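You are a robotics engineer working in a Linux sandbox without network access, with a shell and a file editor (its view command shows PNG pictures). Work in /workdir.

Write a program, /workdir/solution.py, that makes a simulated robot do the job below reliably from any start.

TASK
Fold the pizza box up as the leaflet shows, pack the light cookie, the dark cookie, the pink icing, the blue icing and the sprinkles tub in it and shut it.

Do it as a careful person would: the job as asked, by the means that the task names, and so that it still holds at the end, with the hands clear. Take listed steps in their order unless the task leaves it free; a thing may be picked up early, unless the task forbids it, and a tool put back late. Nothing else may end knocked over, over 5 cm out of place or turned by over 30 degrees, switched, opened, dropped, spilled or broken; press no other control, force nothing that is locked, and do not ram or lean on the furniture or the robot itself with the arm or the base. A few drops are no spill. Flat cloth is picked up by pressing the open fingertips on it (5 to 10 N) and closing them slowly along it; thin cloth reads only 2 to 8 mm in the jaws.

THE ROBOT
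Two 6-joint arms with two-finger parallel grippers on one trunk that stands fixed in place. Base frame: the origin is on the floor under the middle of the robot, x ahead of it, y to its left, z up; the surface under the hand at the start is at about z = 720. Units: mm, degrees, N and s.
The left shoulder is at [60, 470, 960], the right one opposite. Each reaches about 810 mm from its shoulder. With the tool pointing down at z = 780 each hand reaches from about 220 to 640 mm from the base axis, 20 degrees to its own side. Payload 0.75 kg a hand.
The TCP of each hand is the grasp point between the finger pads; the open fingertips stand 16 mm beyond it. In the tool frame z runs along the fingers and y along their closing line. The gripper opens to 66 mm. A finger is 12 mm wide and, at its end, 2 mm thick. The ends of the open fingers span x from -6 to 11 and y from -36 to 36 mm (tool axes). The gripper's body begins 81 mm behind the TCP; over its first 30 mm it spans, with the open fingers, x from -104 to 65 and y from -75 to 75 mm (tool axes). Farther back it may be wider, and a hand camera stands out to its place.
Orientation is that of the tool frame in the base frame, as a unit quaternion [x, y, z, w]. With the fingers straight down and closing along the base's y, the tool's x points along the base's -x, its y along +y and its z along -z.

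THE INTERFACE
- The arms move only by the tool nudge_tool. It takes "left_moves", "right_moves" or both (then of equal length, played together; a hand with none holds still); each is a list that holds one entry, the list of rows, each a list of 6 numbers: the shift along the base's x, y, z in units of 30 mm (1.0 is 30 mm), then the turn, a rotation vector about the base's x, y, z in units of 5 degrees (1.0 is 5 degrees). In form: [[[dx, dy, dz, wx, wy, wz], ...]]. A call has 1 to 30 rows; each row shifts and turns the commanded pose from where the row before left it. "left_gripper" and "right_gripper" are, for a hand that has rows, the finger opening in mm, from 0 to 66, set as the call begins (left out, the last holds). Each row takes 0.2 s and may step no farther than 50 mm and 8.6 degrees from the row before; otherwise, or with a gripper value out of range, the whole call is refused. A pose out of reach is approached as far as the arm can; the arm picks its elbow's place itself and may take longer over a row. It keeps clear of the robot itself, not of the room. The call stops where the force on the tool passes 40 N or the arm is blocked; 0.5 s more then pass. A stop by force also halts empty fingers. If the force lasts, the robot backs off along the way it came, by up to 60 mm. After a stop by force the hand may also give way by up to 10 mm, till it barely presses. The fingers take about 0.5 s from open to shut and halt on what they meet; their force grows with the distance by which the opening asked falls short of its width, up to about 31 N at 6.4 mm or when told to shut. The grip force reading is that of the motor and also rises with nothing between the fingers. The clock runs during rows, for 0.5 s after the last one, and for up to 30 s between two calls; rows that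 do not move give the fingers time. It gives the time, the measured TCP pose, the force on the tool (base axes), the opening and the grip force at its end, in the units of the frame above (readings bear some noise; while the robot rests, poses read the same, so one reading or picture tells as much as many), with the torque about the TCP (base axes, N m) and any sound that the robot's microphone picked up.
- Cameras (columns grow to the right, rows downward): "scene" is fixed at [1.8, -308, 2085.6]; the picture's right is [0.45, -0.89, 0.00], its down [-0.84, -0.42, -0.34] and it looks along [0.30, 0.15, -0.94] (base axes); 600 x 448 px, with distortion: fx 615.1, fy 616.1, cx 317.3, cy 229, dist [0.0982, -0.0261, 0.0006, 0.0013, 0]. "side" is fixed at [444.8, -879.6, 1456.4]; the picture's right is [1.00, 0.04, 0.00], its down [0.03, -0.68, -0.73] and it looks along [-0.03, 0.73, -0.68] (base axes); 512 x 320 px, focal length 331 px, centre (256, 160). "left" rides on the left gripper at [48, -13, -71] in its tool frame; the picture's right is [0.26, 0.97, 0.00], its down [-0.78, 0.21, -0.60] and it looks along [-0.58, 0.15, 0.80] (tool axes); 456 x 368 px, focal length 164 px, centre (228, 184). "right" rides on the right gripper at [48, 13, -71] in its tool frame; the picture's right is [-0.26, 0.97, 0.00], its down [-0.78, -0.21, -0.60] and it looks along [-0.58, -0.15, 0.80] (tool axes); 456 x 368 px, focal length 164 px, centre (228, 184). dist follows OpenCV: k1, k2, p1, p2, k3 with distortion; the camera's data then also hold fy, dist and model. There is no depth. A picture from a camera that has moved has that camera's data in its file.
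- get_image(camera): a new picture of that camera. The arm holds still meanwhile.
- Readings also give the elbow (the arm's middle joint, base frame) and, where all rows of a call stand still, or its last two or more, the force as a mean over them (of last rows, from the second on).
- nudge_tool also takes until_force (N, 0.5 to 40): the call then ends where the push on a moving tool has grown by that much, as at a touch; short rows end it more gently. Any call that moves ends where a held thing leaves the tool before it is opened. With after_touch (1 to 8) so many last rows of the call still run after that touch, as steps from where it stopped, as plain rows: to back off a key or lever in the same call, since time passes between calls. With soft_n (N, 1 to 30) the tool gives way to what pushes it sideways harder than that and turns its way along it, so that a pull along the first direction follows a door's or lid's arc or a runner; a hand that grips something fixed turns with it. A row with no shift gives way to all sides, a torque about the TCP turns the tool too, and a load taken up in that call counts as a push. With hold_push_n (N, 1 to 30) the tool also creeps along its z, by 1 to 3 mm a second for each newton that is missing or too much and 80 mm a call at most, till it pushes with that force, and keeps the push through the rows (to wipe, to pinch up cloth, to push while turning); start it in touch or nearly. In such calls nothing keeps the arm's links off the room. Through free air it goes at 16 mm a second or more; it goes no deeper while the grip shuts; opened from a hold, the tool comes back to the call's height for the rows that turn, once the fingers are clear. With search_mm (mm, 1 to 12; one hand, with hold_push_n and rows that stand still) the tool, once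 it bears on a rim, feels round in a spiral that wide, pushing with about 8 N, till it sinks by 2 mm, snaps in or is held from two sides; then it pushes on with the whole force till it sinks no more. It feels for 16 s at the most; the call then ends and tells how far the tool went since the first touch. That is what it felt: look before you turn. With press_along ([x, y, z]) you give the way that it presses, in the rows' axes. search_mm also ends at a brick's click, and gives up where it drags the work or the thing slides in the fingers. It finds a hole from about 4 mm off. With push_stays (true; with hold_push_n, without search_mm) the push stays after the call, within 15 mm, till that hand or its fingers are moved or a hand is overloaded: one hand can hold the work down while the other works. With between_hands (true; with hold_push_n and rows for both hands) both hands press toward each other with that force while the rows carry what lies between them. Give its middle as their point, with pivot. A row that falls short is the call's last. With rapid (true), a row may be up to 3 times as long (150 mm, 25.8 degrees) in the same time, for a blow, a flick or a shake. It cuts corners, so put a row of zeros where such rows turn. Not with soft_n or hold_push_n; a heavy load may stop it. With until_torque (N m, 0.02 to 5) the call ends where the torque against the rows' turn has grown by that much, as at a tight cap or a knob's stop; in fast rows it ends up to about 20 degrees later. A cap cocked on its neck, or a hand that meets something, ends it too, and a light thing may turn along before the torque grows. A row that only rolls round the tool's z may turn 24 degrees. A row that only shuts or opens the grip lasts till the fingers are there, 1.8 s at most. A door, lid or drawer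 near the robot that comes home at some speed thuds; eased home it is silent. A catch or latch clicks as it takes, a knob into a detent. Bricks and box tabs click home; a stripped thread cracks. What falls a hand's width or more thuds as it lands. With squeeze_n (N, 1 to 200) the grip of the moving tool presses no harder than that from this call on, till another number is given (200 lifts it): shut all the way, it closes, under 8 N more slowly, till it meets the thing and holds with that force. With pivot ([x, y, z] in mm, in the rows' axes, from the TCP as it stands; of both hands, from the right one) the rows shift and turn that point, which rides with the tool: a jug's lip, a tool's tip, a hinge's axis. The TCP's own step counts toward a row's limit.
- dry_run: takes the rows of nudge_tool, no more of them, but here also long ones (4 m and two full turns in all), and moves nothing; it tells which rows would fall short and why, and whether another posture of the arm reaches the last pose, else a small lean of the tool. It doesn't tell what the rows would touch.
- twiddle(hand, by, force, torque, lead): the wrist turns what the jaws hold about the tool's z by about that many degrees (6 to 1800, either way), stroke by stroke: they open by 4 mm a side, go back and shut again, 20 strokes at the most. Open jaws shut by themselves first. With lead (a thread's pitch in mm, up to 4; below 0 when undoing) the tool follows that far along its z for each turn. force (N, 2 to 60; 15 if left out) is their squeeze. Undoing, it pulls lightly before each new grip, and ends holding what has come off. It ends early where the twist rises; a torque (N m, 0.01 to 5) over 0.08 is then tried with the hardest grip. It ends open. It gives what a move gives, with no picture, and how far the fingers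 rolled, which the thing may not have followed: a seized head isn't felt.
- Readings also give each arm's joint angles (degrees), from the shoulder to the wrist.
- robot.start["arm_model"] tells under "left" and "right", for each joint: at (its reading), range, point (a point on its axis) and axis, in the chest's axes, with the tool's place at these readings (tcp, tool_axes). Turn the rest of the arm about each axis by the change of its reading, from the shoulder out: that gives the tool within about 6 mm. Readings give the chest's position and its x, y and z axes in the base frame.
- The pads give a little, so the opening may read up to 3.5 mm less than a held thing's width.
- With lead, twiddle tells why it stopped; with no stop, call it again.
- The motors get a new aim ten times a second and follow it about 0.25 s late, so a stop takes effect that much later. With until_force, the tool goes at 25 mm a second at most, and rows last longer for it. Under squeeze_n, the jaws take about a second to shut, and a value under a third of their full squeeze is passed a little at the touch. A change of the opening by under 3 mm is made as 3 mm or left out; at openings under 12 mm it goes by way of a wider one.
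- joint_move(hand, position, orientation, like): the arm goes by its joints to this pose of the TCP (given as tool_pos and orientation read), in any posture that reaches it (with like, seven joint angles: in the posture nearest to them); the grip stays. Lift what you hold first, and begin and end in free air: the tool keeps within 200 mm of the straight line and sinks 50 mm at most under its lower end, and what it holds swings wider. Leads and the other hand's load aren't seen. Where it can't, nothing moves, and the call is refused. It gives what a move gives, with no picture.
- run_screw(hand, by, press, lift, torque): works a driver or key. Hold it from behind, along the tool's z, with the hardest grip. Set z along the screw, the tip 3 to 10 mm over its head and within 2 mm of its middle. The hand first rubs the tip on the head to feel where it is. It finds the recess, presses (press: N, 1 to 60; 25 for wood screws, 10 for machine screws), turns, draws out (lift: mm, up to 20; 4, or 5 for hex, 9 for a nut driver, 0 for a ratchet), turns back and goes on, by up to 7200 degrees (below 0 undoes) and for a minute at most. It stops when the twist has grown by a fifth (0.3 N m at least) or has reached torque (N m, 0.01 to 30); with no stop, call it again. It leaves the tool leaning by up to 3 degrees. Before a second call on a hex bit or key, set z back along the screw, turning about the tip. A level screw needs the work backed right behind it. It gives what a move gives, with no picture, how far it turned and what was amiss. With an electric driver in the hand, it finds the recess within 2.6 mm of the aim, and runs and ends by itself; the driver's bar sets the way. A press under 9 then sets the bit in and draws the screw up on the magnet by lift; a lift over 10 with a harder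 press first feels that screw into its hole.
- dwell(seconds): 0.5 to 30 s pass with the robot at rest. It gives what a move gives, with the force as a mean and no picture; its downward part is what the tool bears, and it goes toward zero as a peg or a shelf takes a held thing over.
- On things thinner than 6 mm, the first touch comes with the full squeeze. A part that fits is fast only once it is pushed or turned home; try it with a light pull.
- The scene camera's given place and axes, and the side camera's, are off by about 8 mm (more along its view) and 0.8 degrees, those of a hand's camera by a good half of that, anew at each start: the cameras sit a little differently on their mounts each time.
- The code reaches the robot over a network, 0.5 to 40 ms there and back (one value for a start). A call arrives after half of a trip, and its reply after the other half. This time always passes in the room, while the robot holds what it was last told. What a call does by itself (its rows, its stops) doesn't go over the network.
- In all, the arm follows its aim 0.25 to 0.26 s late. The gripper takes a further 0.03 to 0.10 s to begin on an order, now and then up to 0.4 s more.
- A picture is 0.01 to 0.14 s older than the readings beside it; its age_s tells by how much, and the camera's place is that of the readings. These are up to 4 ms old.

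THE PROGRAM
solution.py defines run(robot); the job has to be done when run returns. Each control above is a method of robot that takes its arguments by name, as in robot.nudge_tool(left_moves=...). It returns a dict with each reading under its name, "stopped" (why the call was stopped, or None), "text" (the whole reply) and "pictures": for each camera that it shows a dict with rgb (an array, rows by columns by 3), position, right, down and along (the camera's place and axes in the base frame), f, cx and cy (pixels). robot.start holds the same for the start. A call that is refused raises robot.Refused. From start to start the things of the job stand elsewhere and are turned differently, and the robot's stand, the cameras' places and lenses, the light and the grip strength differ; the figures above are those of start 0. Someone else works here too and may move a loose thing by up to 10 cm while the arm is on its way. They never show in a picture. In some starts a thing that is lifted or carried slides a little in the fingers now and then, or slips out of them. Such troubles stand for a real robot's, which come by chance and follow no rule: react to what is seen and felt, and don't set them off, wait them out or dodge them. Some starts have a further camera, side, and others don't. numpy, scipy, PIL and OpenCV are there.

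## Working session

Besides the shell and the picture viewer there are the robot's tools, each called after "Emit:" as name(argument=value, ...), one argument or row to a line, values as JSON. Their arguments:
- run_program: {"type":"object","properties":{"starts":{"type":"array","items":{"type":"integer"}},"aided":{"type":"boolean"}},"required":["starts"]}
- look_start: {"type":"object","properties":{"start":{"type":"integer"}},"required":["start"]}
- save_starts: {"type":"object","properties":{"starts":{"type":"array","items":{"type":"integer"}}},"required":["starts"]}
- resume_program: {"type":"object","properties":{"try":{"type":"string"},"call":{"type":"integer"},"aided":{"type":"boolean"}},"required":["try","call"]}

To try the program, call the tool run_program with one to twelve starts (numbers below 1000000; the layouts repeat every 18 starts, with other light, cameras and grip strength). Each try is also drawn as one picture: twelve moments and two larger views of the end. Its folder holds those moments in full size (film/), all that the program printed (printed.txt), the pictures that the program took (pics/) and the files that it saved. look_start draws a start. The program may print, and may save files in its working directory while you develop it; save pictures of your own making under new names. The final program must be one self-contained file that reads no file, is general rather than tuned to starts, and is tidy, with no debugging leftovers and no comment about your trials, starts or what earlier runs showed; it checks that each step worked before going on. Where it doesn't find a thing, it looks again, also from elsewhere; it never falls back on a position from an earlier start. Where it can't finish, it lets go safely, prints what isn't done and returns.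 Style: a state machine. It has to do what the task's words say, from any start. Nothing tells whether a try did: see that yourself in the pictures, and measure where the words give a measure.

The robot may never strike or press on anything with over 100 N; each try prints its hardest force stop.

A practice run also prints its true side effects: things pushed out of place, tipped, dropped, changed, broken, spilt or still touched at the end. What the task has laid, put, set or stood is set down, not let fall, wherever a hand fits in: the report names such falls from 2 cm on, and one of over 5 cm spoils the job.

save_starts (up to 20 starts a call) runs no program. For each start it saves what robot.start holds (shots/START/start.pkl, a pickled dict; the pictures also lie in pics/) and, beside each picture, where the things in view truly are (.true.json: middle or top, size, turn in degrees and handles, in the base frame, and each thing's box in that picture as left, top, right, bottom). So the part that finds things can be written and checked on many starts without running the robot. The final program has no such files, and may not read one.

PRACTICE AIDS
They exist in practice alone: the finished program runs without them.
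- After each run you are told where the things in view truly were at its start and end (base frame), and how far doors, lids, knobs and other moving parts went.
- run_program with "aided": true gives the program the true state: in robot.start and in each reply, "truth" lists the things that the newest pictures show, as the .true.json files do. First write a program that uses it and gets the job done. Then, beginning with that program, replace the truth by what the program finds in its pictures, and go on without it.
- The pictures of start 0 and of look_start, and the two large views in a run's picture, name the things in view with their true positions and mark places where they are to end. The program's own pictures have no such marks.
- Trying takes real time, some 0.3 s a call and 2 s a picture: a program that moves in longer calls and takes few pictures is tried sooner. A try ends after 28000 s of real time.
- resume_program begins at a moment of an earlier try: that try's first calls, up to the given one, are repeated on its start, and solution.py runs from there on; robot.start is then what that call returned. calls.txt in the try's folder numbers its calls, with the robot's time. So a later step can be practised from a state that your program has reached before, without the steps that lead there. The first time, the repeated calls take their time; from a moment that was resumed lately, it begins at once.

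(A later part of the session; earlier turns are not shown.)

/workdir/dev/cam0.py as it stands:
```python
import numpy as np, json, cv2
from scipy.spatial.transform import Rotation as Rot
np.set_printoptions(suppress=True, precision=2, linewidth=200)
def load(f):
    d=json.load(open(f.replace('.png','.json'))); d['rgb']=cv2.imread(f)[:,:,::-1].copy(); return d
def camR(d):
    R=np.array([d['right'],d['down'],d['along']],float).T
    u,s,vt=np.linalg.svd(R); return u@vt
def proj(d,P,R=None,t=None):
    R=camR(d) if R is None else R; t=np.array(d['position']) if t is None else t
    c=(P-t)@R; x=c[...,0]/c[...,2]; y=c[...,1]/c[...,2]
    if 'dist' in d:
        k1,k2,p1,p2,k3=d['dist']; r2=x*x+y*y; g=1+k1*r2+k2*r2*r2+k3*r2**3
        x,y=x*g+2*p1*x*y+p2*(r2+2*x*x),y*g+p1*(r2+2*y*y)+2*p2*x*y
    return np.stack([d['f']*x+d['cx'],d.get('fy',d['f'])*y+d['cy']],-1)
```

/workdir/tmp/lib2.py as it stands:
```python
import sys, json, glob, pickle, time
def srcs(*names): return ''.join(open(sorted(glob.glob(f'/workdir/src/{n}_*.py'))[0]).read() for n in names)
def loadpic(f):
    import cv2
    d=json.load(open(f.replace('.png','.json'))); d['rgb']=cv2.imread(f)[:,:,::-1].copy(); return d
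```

View /workdir/start0/pics/000_scene.png

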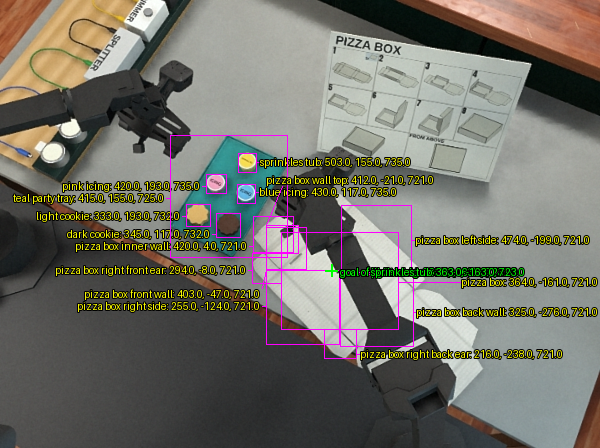

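```bash
cd /workdir && sed -n '1,/def pack/p' dev/prim0.py | cut -c1-260; cat dev/fit0.py | sed -n '/def truepose/,/^def /p'
```

```text
def cs(a): return np.cos(np.radians(a)), np.sin(np.radians(a))
class Hinge:
    """o: point on the axis, u: direction of the unfolded flap, n: direction it folds toward."""
    def __init__(s, o, u, n): s.o, s.u, s.n = o, u, n; s.e = np.cross(u, n)
    def pt(s, a, h): return s.o + a * s.u + h * s.n
    def ray(s, th): c, sn = cs(th); return c * s.u + sn * s.n
    def hand(s, p, lean, side=0, flip=1):
        """lean > 0: the hand's body leans inward."""
        R = tool(flip * s.ray(lean), -s.ray(90 + lean))
        return at(p, rv(s.ray(lean) * side) @ R)
def best(h, plan, options):
    sc = [(min(min(margin(h, *P) for P in plan(*o)), 22) - 1e-2 * k, k) for k, o in enumerate(options)]
    m, k = max(sc); print('   option', options[k], round(m, 1)); return options[k]
class Job:
    def __init__(s, robot):
        _hear(robot); s.a = Arm(robot, 'right', OFF13['right']); s.b = Arm(robot, 'left', OFF13['left']); s.dz = 2.8; s.T = {}
    def look(s):
        s.a.pic('scene', 'side'); s.T.update(truth(s.a.log[-2][1])); s.T.update(truth(s.a.log[-1][1]))
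        T = truth(s.a.log[-2][1]) | truth(s.a.log[-1][1])
        m = {'right side': (91.5, 0), 'left side': (-91.5, 0), 'front wall': (0, -96.5), 'back wall': (0, 96.5)}
        pa = [(0, 0)] + [v for k, v in m.items() if 'pizza box ' + k in T]; pb = [T['pizza box']['centre'][:2]] + [T['pizza box ' + k]['pivot'][:2] for k in m if 'pizza box ' + k in T]
        pa, pb = np.array(pa), np.array(pb); H = (pa - pa.mean(0)).T @ (pb - pb.mean(0))
        s.yaw = np.degrees(np.arctan2(H[0, 1] - H[1, 0], H[0, 0] + H[1, 1])) % 360; s.B = Rz(s.yaw)
        s.c = np.r_[pb.mean(0) - s.B[:2, :2] @ pa.mean(0), 720 + s.dz]
    def ang(s, n): return s.T['pizza box ' + n]['now']
    def P(s, *v): return s.c + s.B @ A(*v)
    def goto(s, P, up=70, arm=None):
        a = arm or s.a
        a.jump(P[0] + up * Z, P[1])
    def side(s, sg, y): return Hinge(s.P(sg * 91.5, y, 1.5), sg * s.B[:, 0], Z)
    def pinch(s, H, flip, side=10):
        a = s.a; a.grip(56, squeeze_n=200)
        def P(t, h, x=21): return H.hand(H.pt(x, h), t, side, flip)
        s.goto(P(-2, 0))
        for t in (-2, -1, -3):
            a.line(*P(t, 6), push=0 * Z); a.settle()
            a.line(*P(t, 0), push=-7 * Z)
            a.grip(34, 5, squeeze_n=12); a.show('pinch')
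            if 40 < a.last['right_finger_gap'] < 44: break
            a.grip(56, 2, squeeze_n=200)
        a.line(*P(0, -1.5, 23)); a.grip(0, 3, squeeze_n=200); a.show('pinched')
    def carry(s, c, yaw):
        a = s.a; p, R = a.aim(); c0, y0 = s.c.copy(), s.yaw; c = np.r_[c, c0[2]]
        n = int(max(np.linalg.norm(c - c0) / 15, abs(yaw - y0) / 3)) + 2
        a.follow([(c0 + (c - c0) * t + Rz((yaw - y0) * t) @ (p - c0), Rz((yaw - y0) * t) @ R) for t in np.arange(1, n + 1) / n], push=0 * Z)
        s.c, s.yaw, s.B = c, yaw, Rz(yaw); a.show('carried')
    def fetch(s, c, yaw):
        a = s.a; s.look()
        def plan(sg, flip):
            H = s.side(sg, 116); p, R = H.hand(H.pt(22, 0), 0, 0, flip); D = Rz(yaw - s.yaw)
            return [(p, R), (np.r_[c, s.c[2]] + D @ (p - s.c), D @ R)] + ([(A(0, 0, 0), R)] if p[0] < 270 else [])
        sg, flip = best('right', plan, [(-1, 1), (-1, -1), (1, 1), (1, -1)])
        s.pinch(s.side(sg, 116), flip); a.shift(1 * Z, push=0 * Z); s.carry(c, yaw)
        a.grip(47, 3, squeeze_n=200); a.shift(60 * Z)
    def hold(s, t=8): s.a.last = s.a.r.dwell(seconds=t)
    def raise_side(s, sg, y=-118):
        a = s.a; s.look(); H = s.side(sg, y)
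        def P(t, side, flip, a=23): return H.hand(H.o + a * H.ray(t) - 1.0 * H.ray(90 + t), t, side, flip)
        side, flip = best('right', lambda b, f: [P(t, b, f) for t in range(0, 47, 3)], [(b, f) for b in (10, -10) for f in (1, -1)])
        s.pinch(H, flip, side)
        for k in range(3):
            if k: a.grip(0, 4, squeeze_n=200 if k == 1 else 12)
            a.follow([P(t, side, flip) for t in range(4, 47, 3)], push=-2 * Z); s.hold(); a.show('46')
            a.grip(47, 2, squeeze_n=200)
            a.follow([P(t, side, flip, 25) for t in range(42, -1, -6)], push=-3 * Z)
        a.show('back'); a.shift(70 * Z, push=0 * Z); a.show('up')
    def stand_side(s, sg, over, l0=-12):
        a = s.a; s.look(); H = s.side(sg, 0); d = 27
        def plan(side, flip): return [H.hand(H.o + 6 * H.u + d * H.ray(90 + t), t, side, flip) for t in np.linspace(l0, over, 14)]
        side, flip = best('right', plan, [(b, f) for b in (0, 12, -12, 22, -22) for f in (1, -1)])
        Ps = plan(side, flip); a.grip(60, squeeze_n=200)
        P0 = H.hand(H.pt(12, 14), l0, side, flip)
        s.goto(P0); a.line(*P0)
        a.grip(30, 2); a.show('30'); a.line(*Ps[0], grip=0); a.grip(0, 2); a.show('shut'); a.grip(7, 2); a.grip(0, 2)
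        a.follow(Ps[1:], push=-2 * Z); s.hold(10); a.show('over'); a.pic('right', 'side')
        a.follow(Ps[::-1][:-2], push=0 * Z)
        a.grip(30, 3); a.shift(80 * Z); a.show('up')
    def ear(s, sg, sy, top=153, push=12, r=44, z=26, hold=8):
        a = s.a; s.look(); o = s.P(sg * 91.5, sy * 93.3, 0); H = Hinge(o, sy * s.B[:, 1], -sg * s.B[:, 0])
        t0 = s.ang(('right' if sg > 0 else 'left') + (' back ear' if sy > 0 else ' front ear'))
        def P(t, flip): return at(o + r * H.ray(t) + z * Z, tool(flip * H.ray(90 + t), -Z))
        flip, = best('right', lambda f: [P(t, f) for t in np.linspace(t0, top, 12)], [(1,), (-1,)])
        a.grip(30); s.goto(P(t0, flip)); a.line(*P(t0, flip)); a.grip(0, 3)
        a.follow([P(t0, flip)], push=-push * Z)
        a.follow([P(t, flip) for t in np.linspace(t0, top, int((top - t0) / 6) + 2)]); a.show(top)
        if hold: s.hold(hold); a.show('held')
        a.follow([P(t, flip) for t in np.linspace(top, .645 * (top - 12), 9)]); a.grip(30, 2); a.shift(70 * Z, push=0 * Z); a.show('up')
    def move_box(s, c, yaw, sg=-1):
        a = s.a; s.look(); H = s.side(sg, 0)
        def plan(f):
            p, R = H.hand(H.pt(1, 18), 0, 0, f); D = Rz(yaw - s.yaw)
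            return [(p, R), (np.r_[c, s.c[2]] + D @ (p - s.c), D @ R)]
        f, = best('right', plan, [(1,), (-1,)]); P = plan(f)[0]
        a.grip(30); s.goto(P); a.line(*P); a.grip(0, 3); a.shift(2 * Z); s.carry(c, yaw); a.grip(30, 2); a.shift(70 * Z)
    def end(s, sy, x=0): return Hinge(s.P(x, sy * 96.5, 1.5), sy * s.B[:, 1], Z)
    def tip_over(s, sy, top=50, x=60):
        a = s.a; s.look(); H = s.end(sy, x)
        def P(t, f): return H.hand(H.o - 3.2 * H.ray(t) + 19 * H.ray(90 + t), t, *f)
        f, = best('right', lambda f: [P(-t, f) for t in range(0, top + 1, 5)], [((b, f),) for b in (0, 12, -12) for f in (1, -1)])
        a.grip(30); s.goto(P(0, f)); a.line(*P(0, f)); a.grip(0, 3); a.follow([P(0, f)], push=-9 * Z)
        a.follow([P(-t, f) for t in np.linspace(0, top, 14)]); s.hold(); a.show('tipped'); a.pic('side', 'scene')
        a.follow([P(-t, f) for t in np.linspace(top, 0, 14)]); a.grip(20, 2); a.shift(80 * Z, push=0 * Z); a.show('up')
    def front1(s):
        a = s.a; s.look(); H = s.end(-1)
        def plan(b, f):
            p, R = H.hand(H.pt(29, 19), -55, b, f); back = 75 * H.ray(27) + 75 * (R[:, 2] @ H.e) * -H.e
            return [(p + back + 30 * Z, R), (p + back, R), (p, R)] + [H.hand(H.o + 33 * H.ray(90 + t), t, b, f) for t in np.linspace(-55, 0, 14)]
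        Ps = plan(*best('right', plan, [(b, f) for b in (0, 12, -12, 22, -22, 30, -30) for f in (1, -1)]))
        a.grip(40); a.jump(*Ps[0]); a.line(*Ps[1]); a.pic('side'); a.line(*Ps[2]); a.show('under'); a.pic('side')
        a.grip(0, 3); a.show('shut')
        a.follow(Ps[3:], push=-3 * Z); s.hold(); a.show('front up'); a.pic('side')
        a.follow(Ps[:6:-1], push=0 * Z); a.grip(20, 2); a.show('free'); a.shift(-80 * a.aim()[1][:, 2]); a.show('out')
    def chain(s, H, th, fold, r, off=0):
        return H.o + 48.2 * H.ray(th) + 6.6 * H.ray(th + fold / 2) + r * H.ray(th + fold) + off * H.ray(th + fold - 90)
    def front2(s, r=32, over=15, last=150):
        a = s.a; s.look(); H = s.end(-1); t0 = s.ang('front wall')
        def plan(b, f):
            P0 = H.hand(s.chain(H, t0, 0, r), t0 - 90, b, f)
            one = [H.hand(s.chain(H, t0 + (90 - t0) * u, 65 * u, r) - over * u * H.u, (t0 - 90) * (1 - u) + 65 * u, b, f) for u in np.linspace(0, 1, 28)]
            return [(P0[0] - 45 * P0[1][:, 2], P0[1])] + one
        b, f = best('right', plan, [(b, f) for b in (0, 12, -12, 22, -22, 30, -30) for f in (1, -1)]); Ps = plan(b, f)
        a.grip(34); a.jump(*Ps[0]); a.line(*Ps[1]); a.grip(0, 3); a.show('shut')
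        a.follow(Ps[2:8], push=-9 * Z); a.show('a'); a.follow(Ps[8:18]); a.show('b'); a.follow(Ps[18:]); a.show('c'); a.pic('side', 'right')
        def O(fold, lean, gap):
            p, R = H.hand(s.chain(H, 90, fold, r, 1.5) - over * H.u, lean, b, f); return p - f * R[:, 1] * gap / 2, R
        for fold, lean, gap in ((75, 60, 10), (88, 55, 17), (100, 48, 24), (112, 40, 30), (125, 30, 30), (138, 22, 30), (last, 15, 30)):
            a.line(*O(fold, lean, gap), grip=gap, turn=3, push=-6 * Z); a.show(fold); a.pic('right')
        s.hold(); a.show('held'); a.pic('side')
        a.follow([O(fo, 15, 30) for fo in np.linspace(last, 90, 7)], push=0 * Z); a.shift(50 * Z); a.show('up'); a.pic('side', 'right')
    def chain3(s, H, th, f2, f3, r, off=0):
        return H.o + 48.2 * H.ray(th) + 6.6 * H.ray(th + f2) + r * H.ray(th + f2 + f3) + off * H.ray(th + f2 + f3 - 90)
    def front3(s, r=38):
        a = s.a; s.look(); H = s.end(-1); t0 = A(s.ang('front wall'), s.ang('wall top'), s.ang('inner wall'))
        def I(t, lean, gap, b, f, dr=0):
            p, R = H.hand(s.chain3(H, *t, r + dr, 1.5), lean, b, f); return p + f * R[:, 1] * gap / 2, R
        def plan(b, f): return [I(t0 + (A(90, 95, 15) - t0) * u, -20 + 15 * u, 64, b, f, 3 * (1 - u)) for u in np.linspace(0, 1, 16)] + [I(A(90, 90, 90), 0, 10, b, f)]
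        b, f = best('right', plan, [(b, f) for b in (0, 12, -12) for f in (1, -1)]); Ps = plan(b, f)
        a.grip(64); a.jump(Ps[0][0] + 45 * Z + 8 * H.u, Ps[0][1]); a.line(*Ps[0]); a.show('touch')
        a.follow(Ps[1:6], push=-5 * Z); a.show('a'); a.follow(Ps[6:11]); a.show('b'); a.follow(Ps[11:-1]); a.show('c'); a.pic('right')
        for f3 in (20, 32, 44, 55, 66, 78, 90):
            t = A(90, 92, f3); gap = (H.o - s.chain3(H, *t, r, 1.5)) @ H.u + 1.5
            a.line(*I(t, 0, gap, b, f), grip=gap, push=-4 * Z); a.show(f3); a.pic('right')
        a.grip(0, 3); a.show('shut'); print(a.last['text'][-300:]); a.pic('right')
        a.grip(22, 2); a.show('open'); a.shift(70 * Z, push=0 * Z); a.show('up'); a.pic('right', 'side')
    def lidhinge(s, sg, sl, sy=250):
        L = s.B @ Rx(sl); o = s.P(0, 96.5, 1.5)
        return Hinge(o + L @ A(sg * 86.6, sy - 96.5, 0), sg * L[:, 0], L[:, 2]) if sg else Hinge(o + L @ A(0, 230.5, 0), L[:, 1], L[:, 2])
    def flap_pose(s, sl, w, b, f, back=0, r=22, short=0):
        H = s.lidhinge(0, sl); p, R = H.hand(H.o + r * H.ray(w) - short * H.u, w - 90, b, f); return p - back * R[:, 2], R
    def back_up(s):
        a = s.a; s.look(); s0 = s.ang('back wall') + s.ang('lid') * .8
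        def plan(b, f): return [s.flap_pose(s0, 5, b, f, 50), s.flap_pose(s0, 5, b, f)] + [s.flap_pose(s0 + (92 - s0) * u, 5 * (1 - u), b, f, short=2 * u) for u in np.linspace(0, 1, 22)]
        b, f = best('right', plan, [(b, f) for b in (0, 12, -12, 22, -22) for f in (1, -1)]); Ps = plan(b, f)
        a.grip(56); a.jump(*Ps[0]); a.line(*Ps[1]); a.show('at'); a.grip(0, 3); a.show('shut')
        a.follow(Ps[2:13], push=-3 * Z); a.show('half'); a.follow(Ps[13:]); s.hold(); a.show('top'); a.pic('side')
        a.follow(Ps[:10:-1], push=0 * Z); a.grip(40, 2); a.show('free'); a.shift(-55 * a.aim()[1][:, 2]); a.show('out')
    def wing(s, sg, top=160, r=32, rest=90, up=9, psis=(38, 34, 30)):
        a = s.a; s.look(); s0 = s.ang('back wall') + s.ang('lid') * .8; w0 = s.ang(('right' if sg > 0 else 'left') + ' lid wing')
        def P(sl, w, psi, f, back=0):
            H = s.lidhinge(sg, sl, 292); L = s.B @ Rx(sl); ca, sa = cs(psi)
            p, R = at(H.o + r * H.ray(w), tool(f * H.ray(w + 90), -ca * L[:, 1] - sa * H.ray(w))); return p + back * L[:, 1], R
        def plan(psi, f): return [P(s0, w0, psi, f, 55), P(s0, w0, psi, f), P(s0 + up, w0, psi, f, -2)] + [P(s0 + up, w, psi, f, -2) for w in np.linspace(w0, top, 25)]
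        psi, f = best('right', plan, [(b, f) for b in psis for f in (1, -1)]); Ps = plan(psi, f)
        a.grip(30); a.jump(*Ps[0]); a.line(*Ps[1]); a.grip(0, 3); a.show('shut')
        a.line(*Ps[2], push=-6 * (s.B @ Rx(s0 + up))[:, 1])
        a.follow(Ps[3:])
        s.hold(10); a.pic('side'); a.show('over')
        a.follow([P(s0 + up * (1 - u), top + (rest - top) * u, psi, f) for u in np.linspace(0, 1, 11)], push=0 * Z)
        a.grip(30, 2); a.line(*P(s0, rest, psi, f, 60)); a.pic('side'); a.show('out')
    def flap(s, top=150, rest=88, r=29, low=12):
        a = s.a; s.look(); s0 = s.ang('back wall') + s.ang('lid') * .8
        def plan(b, f): return [s.flap_pose(s0, 8, b, f, 50, r), s.flap_pose(s0, 8, b, f, 0, r)] + [s.flap_pose(s0 + (low - s0) * u, 8 + 92 * u, b, f, 0, r) for u in np.linspace(0, 1, 16)] + [s.flap_pose(low, w, b, f, 0, r) for w in np.linspace(100, top, 5)[1:
        b, f = best('right', plan, [(b, f) for b in (0, 10, -10) for f in (1, -1)]); Ps = plan(b, f)
        a.grip(56); a.jump(*Ps[0]); a.line(*Ps[1]); a.grip(0, 3); a.show('shut')
        a.follow(Ps[2:18]); a.show('100'); a.follow(Ps[18:], push=-3 * Z); s.hold(10); a.show('over'); a.pic('side')
        a.follow([s.flap_pose(low + (s0 - low) * u, top + (rest - top) * u, b, f, 0, r) for u in np.linspace(0, 1, 14)], push=0 * Z)
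        a.grip(36, 2); a.shift(-60 * a.aim()[1][:, 2]); a.pic('side'); a.show('out')
    def pack(s, name, slot, squeeze, arm):
def truepose(st):
    T={}
    for f in glob.glob(f'shots/{st}/pics/*.true.json'):
        for t in json.load(open(f))['things']:
            if t['name'].startswith('pizza'): T[t['name'][10:]]=t
    m={'':(0,0),'right side':(115.6,0),'left side':(-115.6,0),'front wall':(0,-120.7),'wall top':(0,-148),'inner wall':(0,-174.9),'back wall':(0,120.7),'right front ear':(115.4,-122.4),'left front ear':(-115.4,-122.4),'right back ear':(115.3,120.5),'left back ear':(-115.3,120.5)}
    a=np.array([m[k] for k in m if k in T and 'centre' in T[k]]); b=np.array([T[k]['centre'][:2] for k in m if k in T and 'centre' in T[k]])
    H=(a-a.mean(0)).T@(b-b.mean(0)); th=np.arctan2(H[0,1]-H[1,0],H[0,0]+H[1,1]); R=rv(0,0,np.degrees(th))
    return np.r_[b.mean(0)-R[:2,:2]@a.mean(0),723],R
def pnp(d,c,Rb,R0=None,t0=None,S=None,draw=None,ranges=(24,24,12,6,3,2,2)):
```

```bash
cd /workdir && python3 -c "
import pickle
start,log,T=pickle.load(open('runs/053_start13/log.pkl','rb'))
for t in log[-1][3]: print(t)
print(start.keys())
"; head -5 runs/053_start13/calls.txt; tail -3 runs/053_start13/calls.txt; cat tmp/place.py; cat dev/e8.py
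```

```text
{'name': 'pizza box', 'centre': [358.0, -161.0, 721.0], 'size': [183.0, 193.0, 3.0], 'yaw': -180.0, 'tilt': 0, 'foot_top_z': [720.0, 723.0]}
{'name': 'light cookie', 'centre': [331.0, 256.0, 732.0], 'size': [54.0, 54.0, 16.0], 'yaw': -92.0, 'tilt': 0, 'foot_top_z': [724.0, 740.0]}
{'name': 'pizza box inside', 'top': [358.0, -163.0, 723.0], 'size': [156.0, 156.0], 'yaw': -180.0}
{'name': 'dark cookie', 'centre': [341.0, 179.0, 732.0], 'size': [54.0, 54.0, 16.0], 'yaw': -72.0, 'tilt': 0, 'foot_top_z': [724.0, 740.0]}
{'name': 'pink icing', 'centre': [418.0, 253.0, 735.0], 'size': [42.0, 42.0, 23.0], 'yaw': -92.0, 'tilt': 0, 'foot_top_z': [724.0, 747.0]}
{'name': 'blue icing', 'centre': [426.0, 176.0, 735.0], 'size': [42.0, 42.0, 23.0], 'yaw': -92.0, 'tilt': 0, 'foot_top_z': [724.0, 747.0]}
{'name': 'sprinkles tub', 'centre': [500.0, 212.0, 735.0], 'size': [42.0, 42.0, 23.0], 'yaw': -92.0, 'tilt': 0, 'foot_top_z': [724.0, 747.0]}
{'name': 'pizza box lid flap', 'centre': [360.0, -508.0, 721.0], 'handles': [[360.0, -521.0, 721.0]], 'moves': 'turns', 'axis': [-1.0, 0.0, 0.0], 'pivot': [360.0, -489.0, 721.0], 'now': 0.0, 'shut_open': [90.0, 0.0]}
{'name': 'teal party tray', 'centre': [412.0, 215.0, 725.0], 'size': [170.0, 270.0, 10.0], 'yaw': -92.0, 'tilt': 0, 'foot_top_z': [720.0, 730.0]}
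{'name': 'pizza box left lid wing', 'centre': [465.0, -400.0, 721.0], 'handles': [[478.0, -411.0, 721.0]], 'moves': 'turns', 'axis': [0.0, -1.0, 0.0], 'pivot': [446.0, -397.0, 721.0], 'now': 0.0, 'shut_open': [90.0, 0.0]}
{'name': 'pizza box lid', 'centre': [359.0, -397.0, 721.0], 'moves': 'turns', 'axis': [-1.0, 0.0, 0.0], 'pivot': [359.0, -306.0, 721.0], 'now': 0.0, 'shut_open': [90.0, 0.0]}
{'name': 'pizza box right lid wing', 'centre': [254.0, -401.0, 721.0], 'handles': [[240.0, -412.0, 721.0]], 'moves': 'turns', 'axis': [0.0, 1.0, 0.0], 'pivot': [272.0, -398.0, 721.0], 'now': 0.0, 'shut_open': [90.0, 0.0]}
{'name': 'pizza box left back ear', 'centre': [474.0, -281.0, 721.0], 'handles': [[465.0, -301.0, 721.0]], 'moves': 'turns', 'axis': [-1.0, 0.0, 0.0], 'pivot': [475.0, -254.0, 721.0], 'now': 0.0, 'shut_open': [90.0, 0.0]}
{'name': 'pizza box inner wall', 'centre': [358.0, 14.0, 721.0], 'handles': [[358.0, 30.0, 721.0]], 'moves': 'turns', 'axis': [1.0, 0.0, 0.0], 'pivot': [358.0, -10.0, 721.0], 'now': 0.0, 'shut_open': [90.0, 0.0]}
{'name': 'pizza box back wall', 'centre': [359.0, -282.0, 721.0], 'moves': 'turns', 'axis': [-1.0, 0.0, 0.0], 'pivot': [359.0, -258.0, 721.0], 'now': -0.0, 'shut_open': [90.0, 0.0]}
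{'name': 'pizza box wall top', 'centre': [358.0, -13.0, 721.0], 'moves': 'turns', 'axis': [1.0, 0.0, 0.0], 'pivot': [358.0, -17.0, 721.0], 'now': -0.0, 'shut_open': [90.0, 0.0]}
dict_keys(['stopped', 'text', 'clock', 'left_tool_pos', 'left_orientation', 'left_ft_force', 'left_moment', 'left_finger_gap', 'left_finger_force', 'left_joint angles', 'left_elbow', 'right_tool_pos', 'right_orientation', 'right_ft_force', 'right_moment', 'right_finger_gap', 'right_finger_force', 'right_joint angles', 'right_elbow', 'chest position', 'chest axes', 'truth', 'pictures', 'arm_model'])
1 1.1 s joint_move
2 3.5 s joint_move
3 3.5 s get_image
4 6.8 s joint_move
5 7.8 s dwell
120 150.1 s nudge_tool
121 151.6 s nudge_tool
122 153.9 s joint_move
from lib2 import *
exec(srcs('a','b','c','d','e','f'))
start=pickle.load(open('shots/13/start.pkl','rb'))
class R0: start=start; Refused=KeyError
class Stop(Exception): pass
M=[]
def easiest(self,plan,styles):
    plans=[plan(*s) for s in styles]; m=[min(map(self.margin,p)) for p in plans]; k=int(np.argmax(m))
    M.append((m[k],styles[k],max((hull(p)[:,0]+HULL[:,3]).max() for p in plans[k]))); raise Stop
Arm.easiest=easiest
J=Folder(R0)
S={('side',1):85,('side',-1):85}; E={**S,**{('ear',a,b):88 for a in(1,-1) for b in (1,-1)}}
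def m(f,ang,pl,*a):
    J.box=Box.flat(*pl).with_angles(ang)
    try: getattr(J,f)(*a)
    except Stop: return M[-1][0]
G={'sides':[('lift_side',{},s) for s in (1,-1)]+[('stand_side',{('side',s):76},s,146) for s in (1,-1)],
'ears':[('fold_ear',{**S,('ear',s,e):t},s,e) for s in (1,-1) for e in (1,-1) for t in (0,70)],
'front':[('tip_over',E,-1),('raise_front',{**E,'front':25}),('roll_front',{**E,'front':51}),('lock_front',{**E,'front':52,'ridge':58,'inner':18})],
'back':[('tip_over',E,1)],'far':[('fold_wing',{**E,'back':19},-1)],'near':[('fold_wing',{**E,'back':19},1)],'flap':[('fold_flap',{**E,'back':19})]}
for g,L in G.items():
    out=[]
    for pl in grid((360,385,410,435),(-205,-240,-280,-320,-360,-400),np.arange(150,211,8)):
        out.append((min(m(f,ang,pl,*a) for f,ang,*a in L),pl))
    out.sort(key=lambda o:-o[0]); print(g,[(round(a),*[int(v) for v in p]) for a,p in out[:9]])
    pickle.dump(out,open(f'tmp/place_{g}.pkl','wb'))
def lidpose(s, tb, tl, r=155, off=0):
    H = s.end(1); sl = tb + tl
    p = H.o + 48.2 * H.ray(tb) + r * H.ray(sl) + (1.5 + off) * H.ray(sl - 90)
    pitch = np.interp(sl, (90, 180), (40, 75)); z = -H.ray(pitch)
    R = tool(s.B[:, 0], z)
    if R[2, 0] < 0: R = tool(-s.B[:, 0], z)
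    x = np.interp(sl - pitch, (80, 100), (9.5, -1.5))
    return p - R @ A(x, 0, 16), R
def run(robot):
    s = Job(robot); a = s.a; MUTE[:] = ['front', 'inner', 'side', 'ear', 'top']
    s.look(); t0 = s.ang('back wall'); l0 = s.ang('lid')
    Ps = [lidpose(s, t0, l0, 215, 25), lidpose(s, t0, l0, 160, 25)] + [lidpose(s, t, 0, 160, np.interp(t, (t0, 55), (18, 0))) for t in np.linspace(t0, 90, 15)]
    print([round(margin('right', *P)) for P in Ps])
    a.grip(30, squeeze_n=200); a.jump(*Ps[0]); a.line(*Ps[1]); a.pic('side'); a.show('at')
    a.follow(Ps[2:8]); a.pic('side'); a.show('a'); a.follow(Ps[8:]); a.pic('side'); a.show('90')
    a.follow([lidpose(s, 90, t, 160) for t in np.linspace(0, 45, 10)]); a.pic('side'); a.show('45')
    a.follow([lidpose(s, 90, t, 160) for t in np.linspace(45, 65, 5)]); a.pic('side'); a.show('65')
    for tb, tl in ((86, 75), (82, 84), (82, 88), (84, 90), (88, 89), (90, 90)):
        a.line(*lidpose(s, tb, tl, 160)); a.pic('side'); a.show((tb, tl))
    a.follow([lidpose(s, 93, 87, 160)], push=-8 * Z); s.hold(10); a.pic('side'); a.show('held')
    a.shift(70 * Z, push=0 * Z); a.pic('side'); a.show('up'); s.hold(5); a.pic('side', 'scene'); a.show('end')
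def overfold(s, sg, top=160, r=28, far=46):
    a = s.a; s.look(); s0 = s.ang('back wall') + s.ang('lid') * .8
    def P(sl, w, f, up=0, out=0):
        H = s.lidhinge(sg, sl, 270); o = H.o + r * H.ray(w) + (1.5 + out) * H.ray(w - 90); i = H.pt(-far - max(w - 120, 0) * .3, 1.5)
        y = unit(o - i); z = -np.cross(H.e, y); z = z if z[2] < 0 else -z
        p, R = at((o + i) / 2, rv(y * f[1]) @ tool(f[0] * y, z)); return (p + up * H.n, R), np.linalg.norm(o - i)
    f, = best('right', lambda f: [P(s0, 80, f, 50)[0]] + [P(0, w, f)[0] for w in range(80, top, 10)], [((f, b),) for b in (0, 12, -12, 22, -22) for f in (1, -1)])
    a.grip(66); a.jump(*P(s0, 80, f, 45, 8)[0]); a.line(*P(s0, 80, f, 0, 8)[0]); a.follow([P(t, 80, f, 0, 8)[0] for t in np.linspace(s0, 0, 7)]); a.follow([P(0, 80, f, 0, 8)[0]], push=-18 * Z); a.show('pin')
    for w in np.linspace(90, top, 6):
        Q, g = P(0, w, f); a.line(*Q, grip=g); a.show(round(w))
    a.pic('side'); s.hold(10)
    for w in (135, 110, 90):
        Q, g = P(0, w, f); a.line(*Q, grip=g)
    a.line(*P(0, 80, f, 0, 8)[0], grip=66); a.line(*P(0, 80, f, 70, 8)[0], push=0 * Z); a.pic('side'); a.show('up')
def lift(s, top=70):
    a = s.a; s.look(); s0 = s.ang('back wall') + s.ang('lid') * .8
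    def plan(b, f): return [s.flap_pose(s0, 86, b, f, 50), s.flap_pose(s0, 86, b, f)] + [s.flap_pose(t, 90, b, f) for t in np.linspace(s0, top, 14)]
    b, f = best('right', plan, [(b, f) for b in (0, 12, -12, 22, -22) for f in (1, -1)]); Ps = plan(b, f)
    a.grip(36); a.jump(*Ps[0]); a.line(*Ps[1]); a.grip(0, 3); a.follow(Ps[2:]); s.hold(12); a.pic('side'); a.show('top')
    a.follow(Ps[:9:-1]); a.show('back'); a.grip(50, 2); a.show('open'); a.shift(-60 * a.aim()[1][:, 2]); a.pic('side'); a.show('out'); s.hold(5); a.show('5s')
def run(robot):
    s = Job(robot); a = s.a; MUTE[:] = ['front', 'inner', 'side', 'ear', 'top']
    overfold(s, 1); overfold(s, -1); lift(s); a.jump(A(420, -500, 1000), DOWN)
```

```bash
cd /workdir && ls runs/053_start13/pics | head -12; df -h /workdir | tail -1; du -sh runs; cat runs/053_start13/pics/$(ls runs/053_start13/pics | grep right.json | head -1); cat dev/mk.sh; python3 - <<'E'
import pickle
L=pickle.load(open('tmp/layouts.pkl','rb'))
print(type(L))
for st,T in (L.items() if isinstance(L,dict) else enumerate(L)):
    try:
        b=T['pizza box']; t=T['teal party tray']; print(st,b['centre'][:2],b['yaw']%360,t['centre'][:2],t['yaw'])
    except Exception as e: print(st,type(T),e); break
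E
```

```text
000_left.json
000_left.png
000_right.json
000_right.png
000_scene.json
000_scene.png
000_side.json
000_side.png
003_scene.json
003_scene.png
006_right.json
006_right.png
/dev/vda        252G  2.3G   79G   3% /
748M	runs
{"position": [239.7, -25.5, 1081.0], "right": [0.254, 0.9671, -0.0133], "down": [0.7795, -0.1966, 0.5947], "along": [0.5725, -0.1615, -0.8039], "f": 164.5, "cx": 228.0, "cy": 184.0, "age_s": 0.033}#!/bin/bash
cd /workdir; cat dev/arm0.py dev/dbg.py dev/prim0.py dev/$1.py > solution.py
<class 'dict'>
0 [364.0, -161.0] 161.0 [415.0, 155.0] -90.0
1 [375.0, -152.0] 146.0 [415.0, 171.0] -92.0
2 [408.0, -250.0] 148.0 [412.0, 59.0] -86.0
3 [413.0, -246.0] 165.0 [448.0, 111.0] 82.0
4 [411.0, -230.0] 166.0 [362.0, 96.0] -94.0
5 <class 'dict'> 'teal party tray'
```

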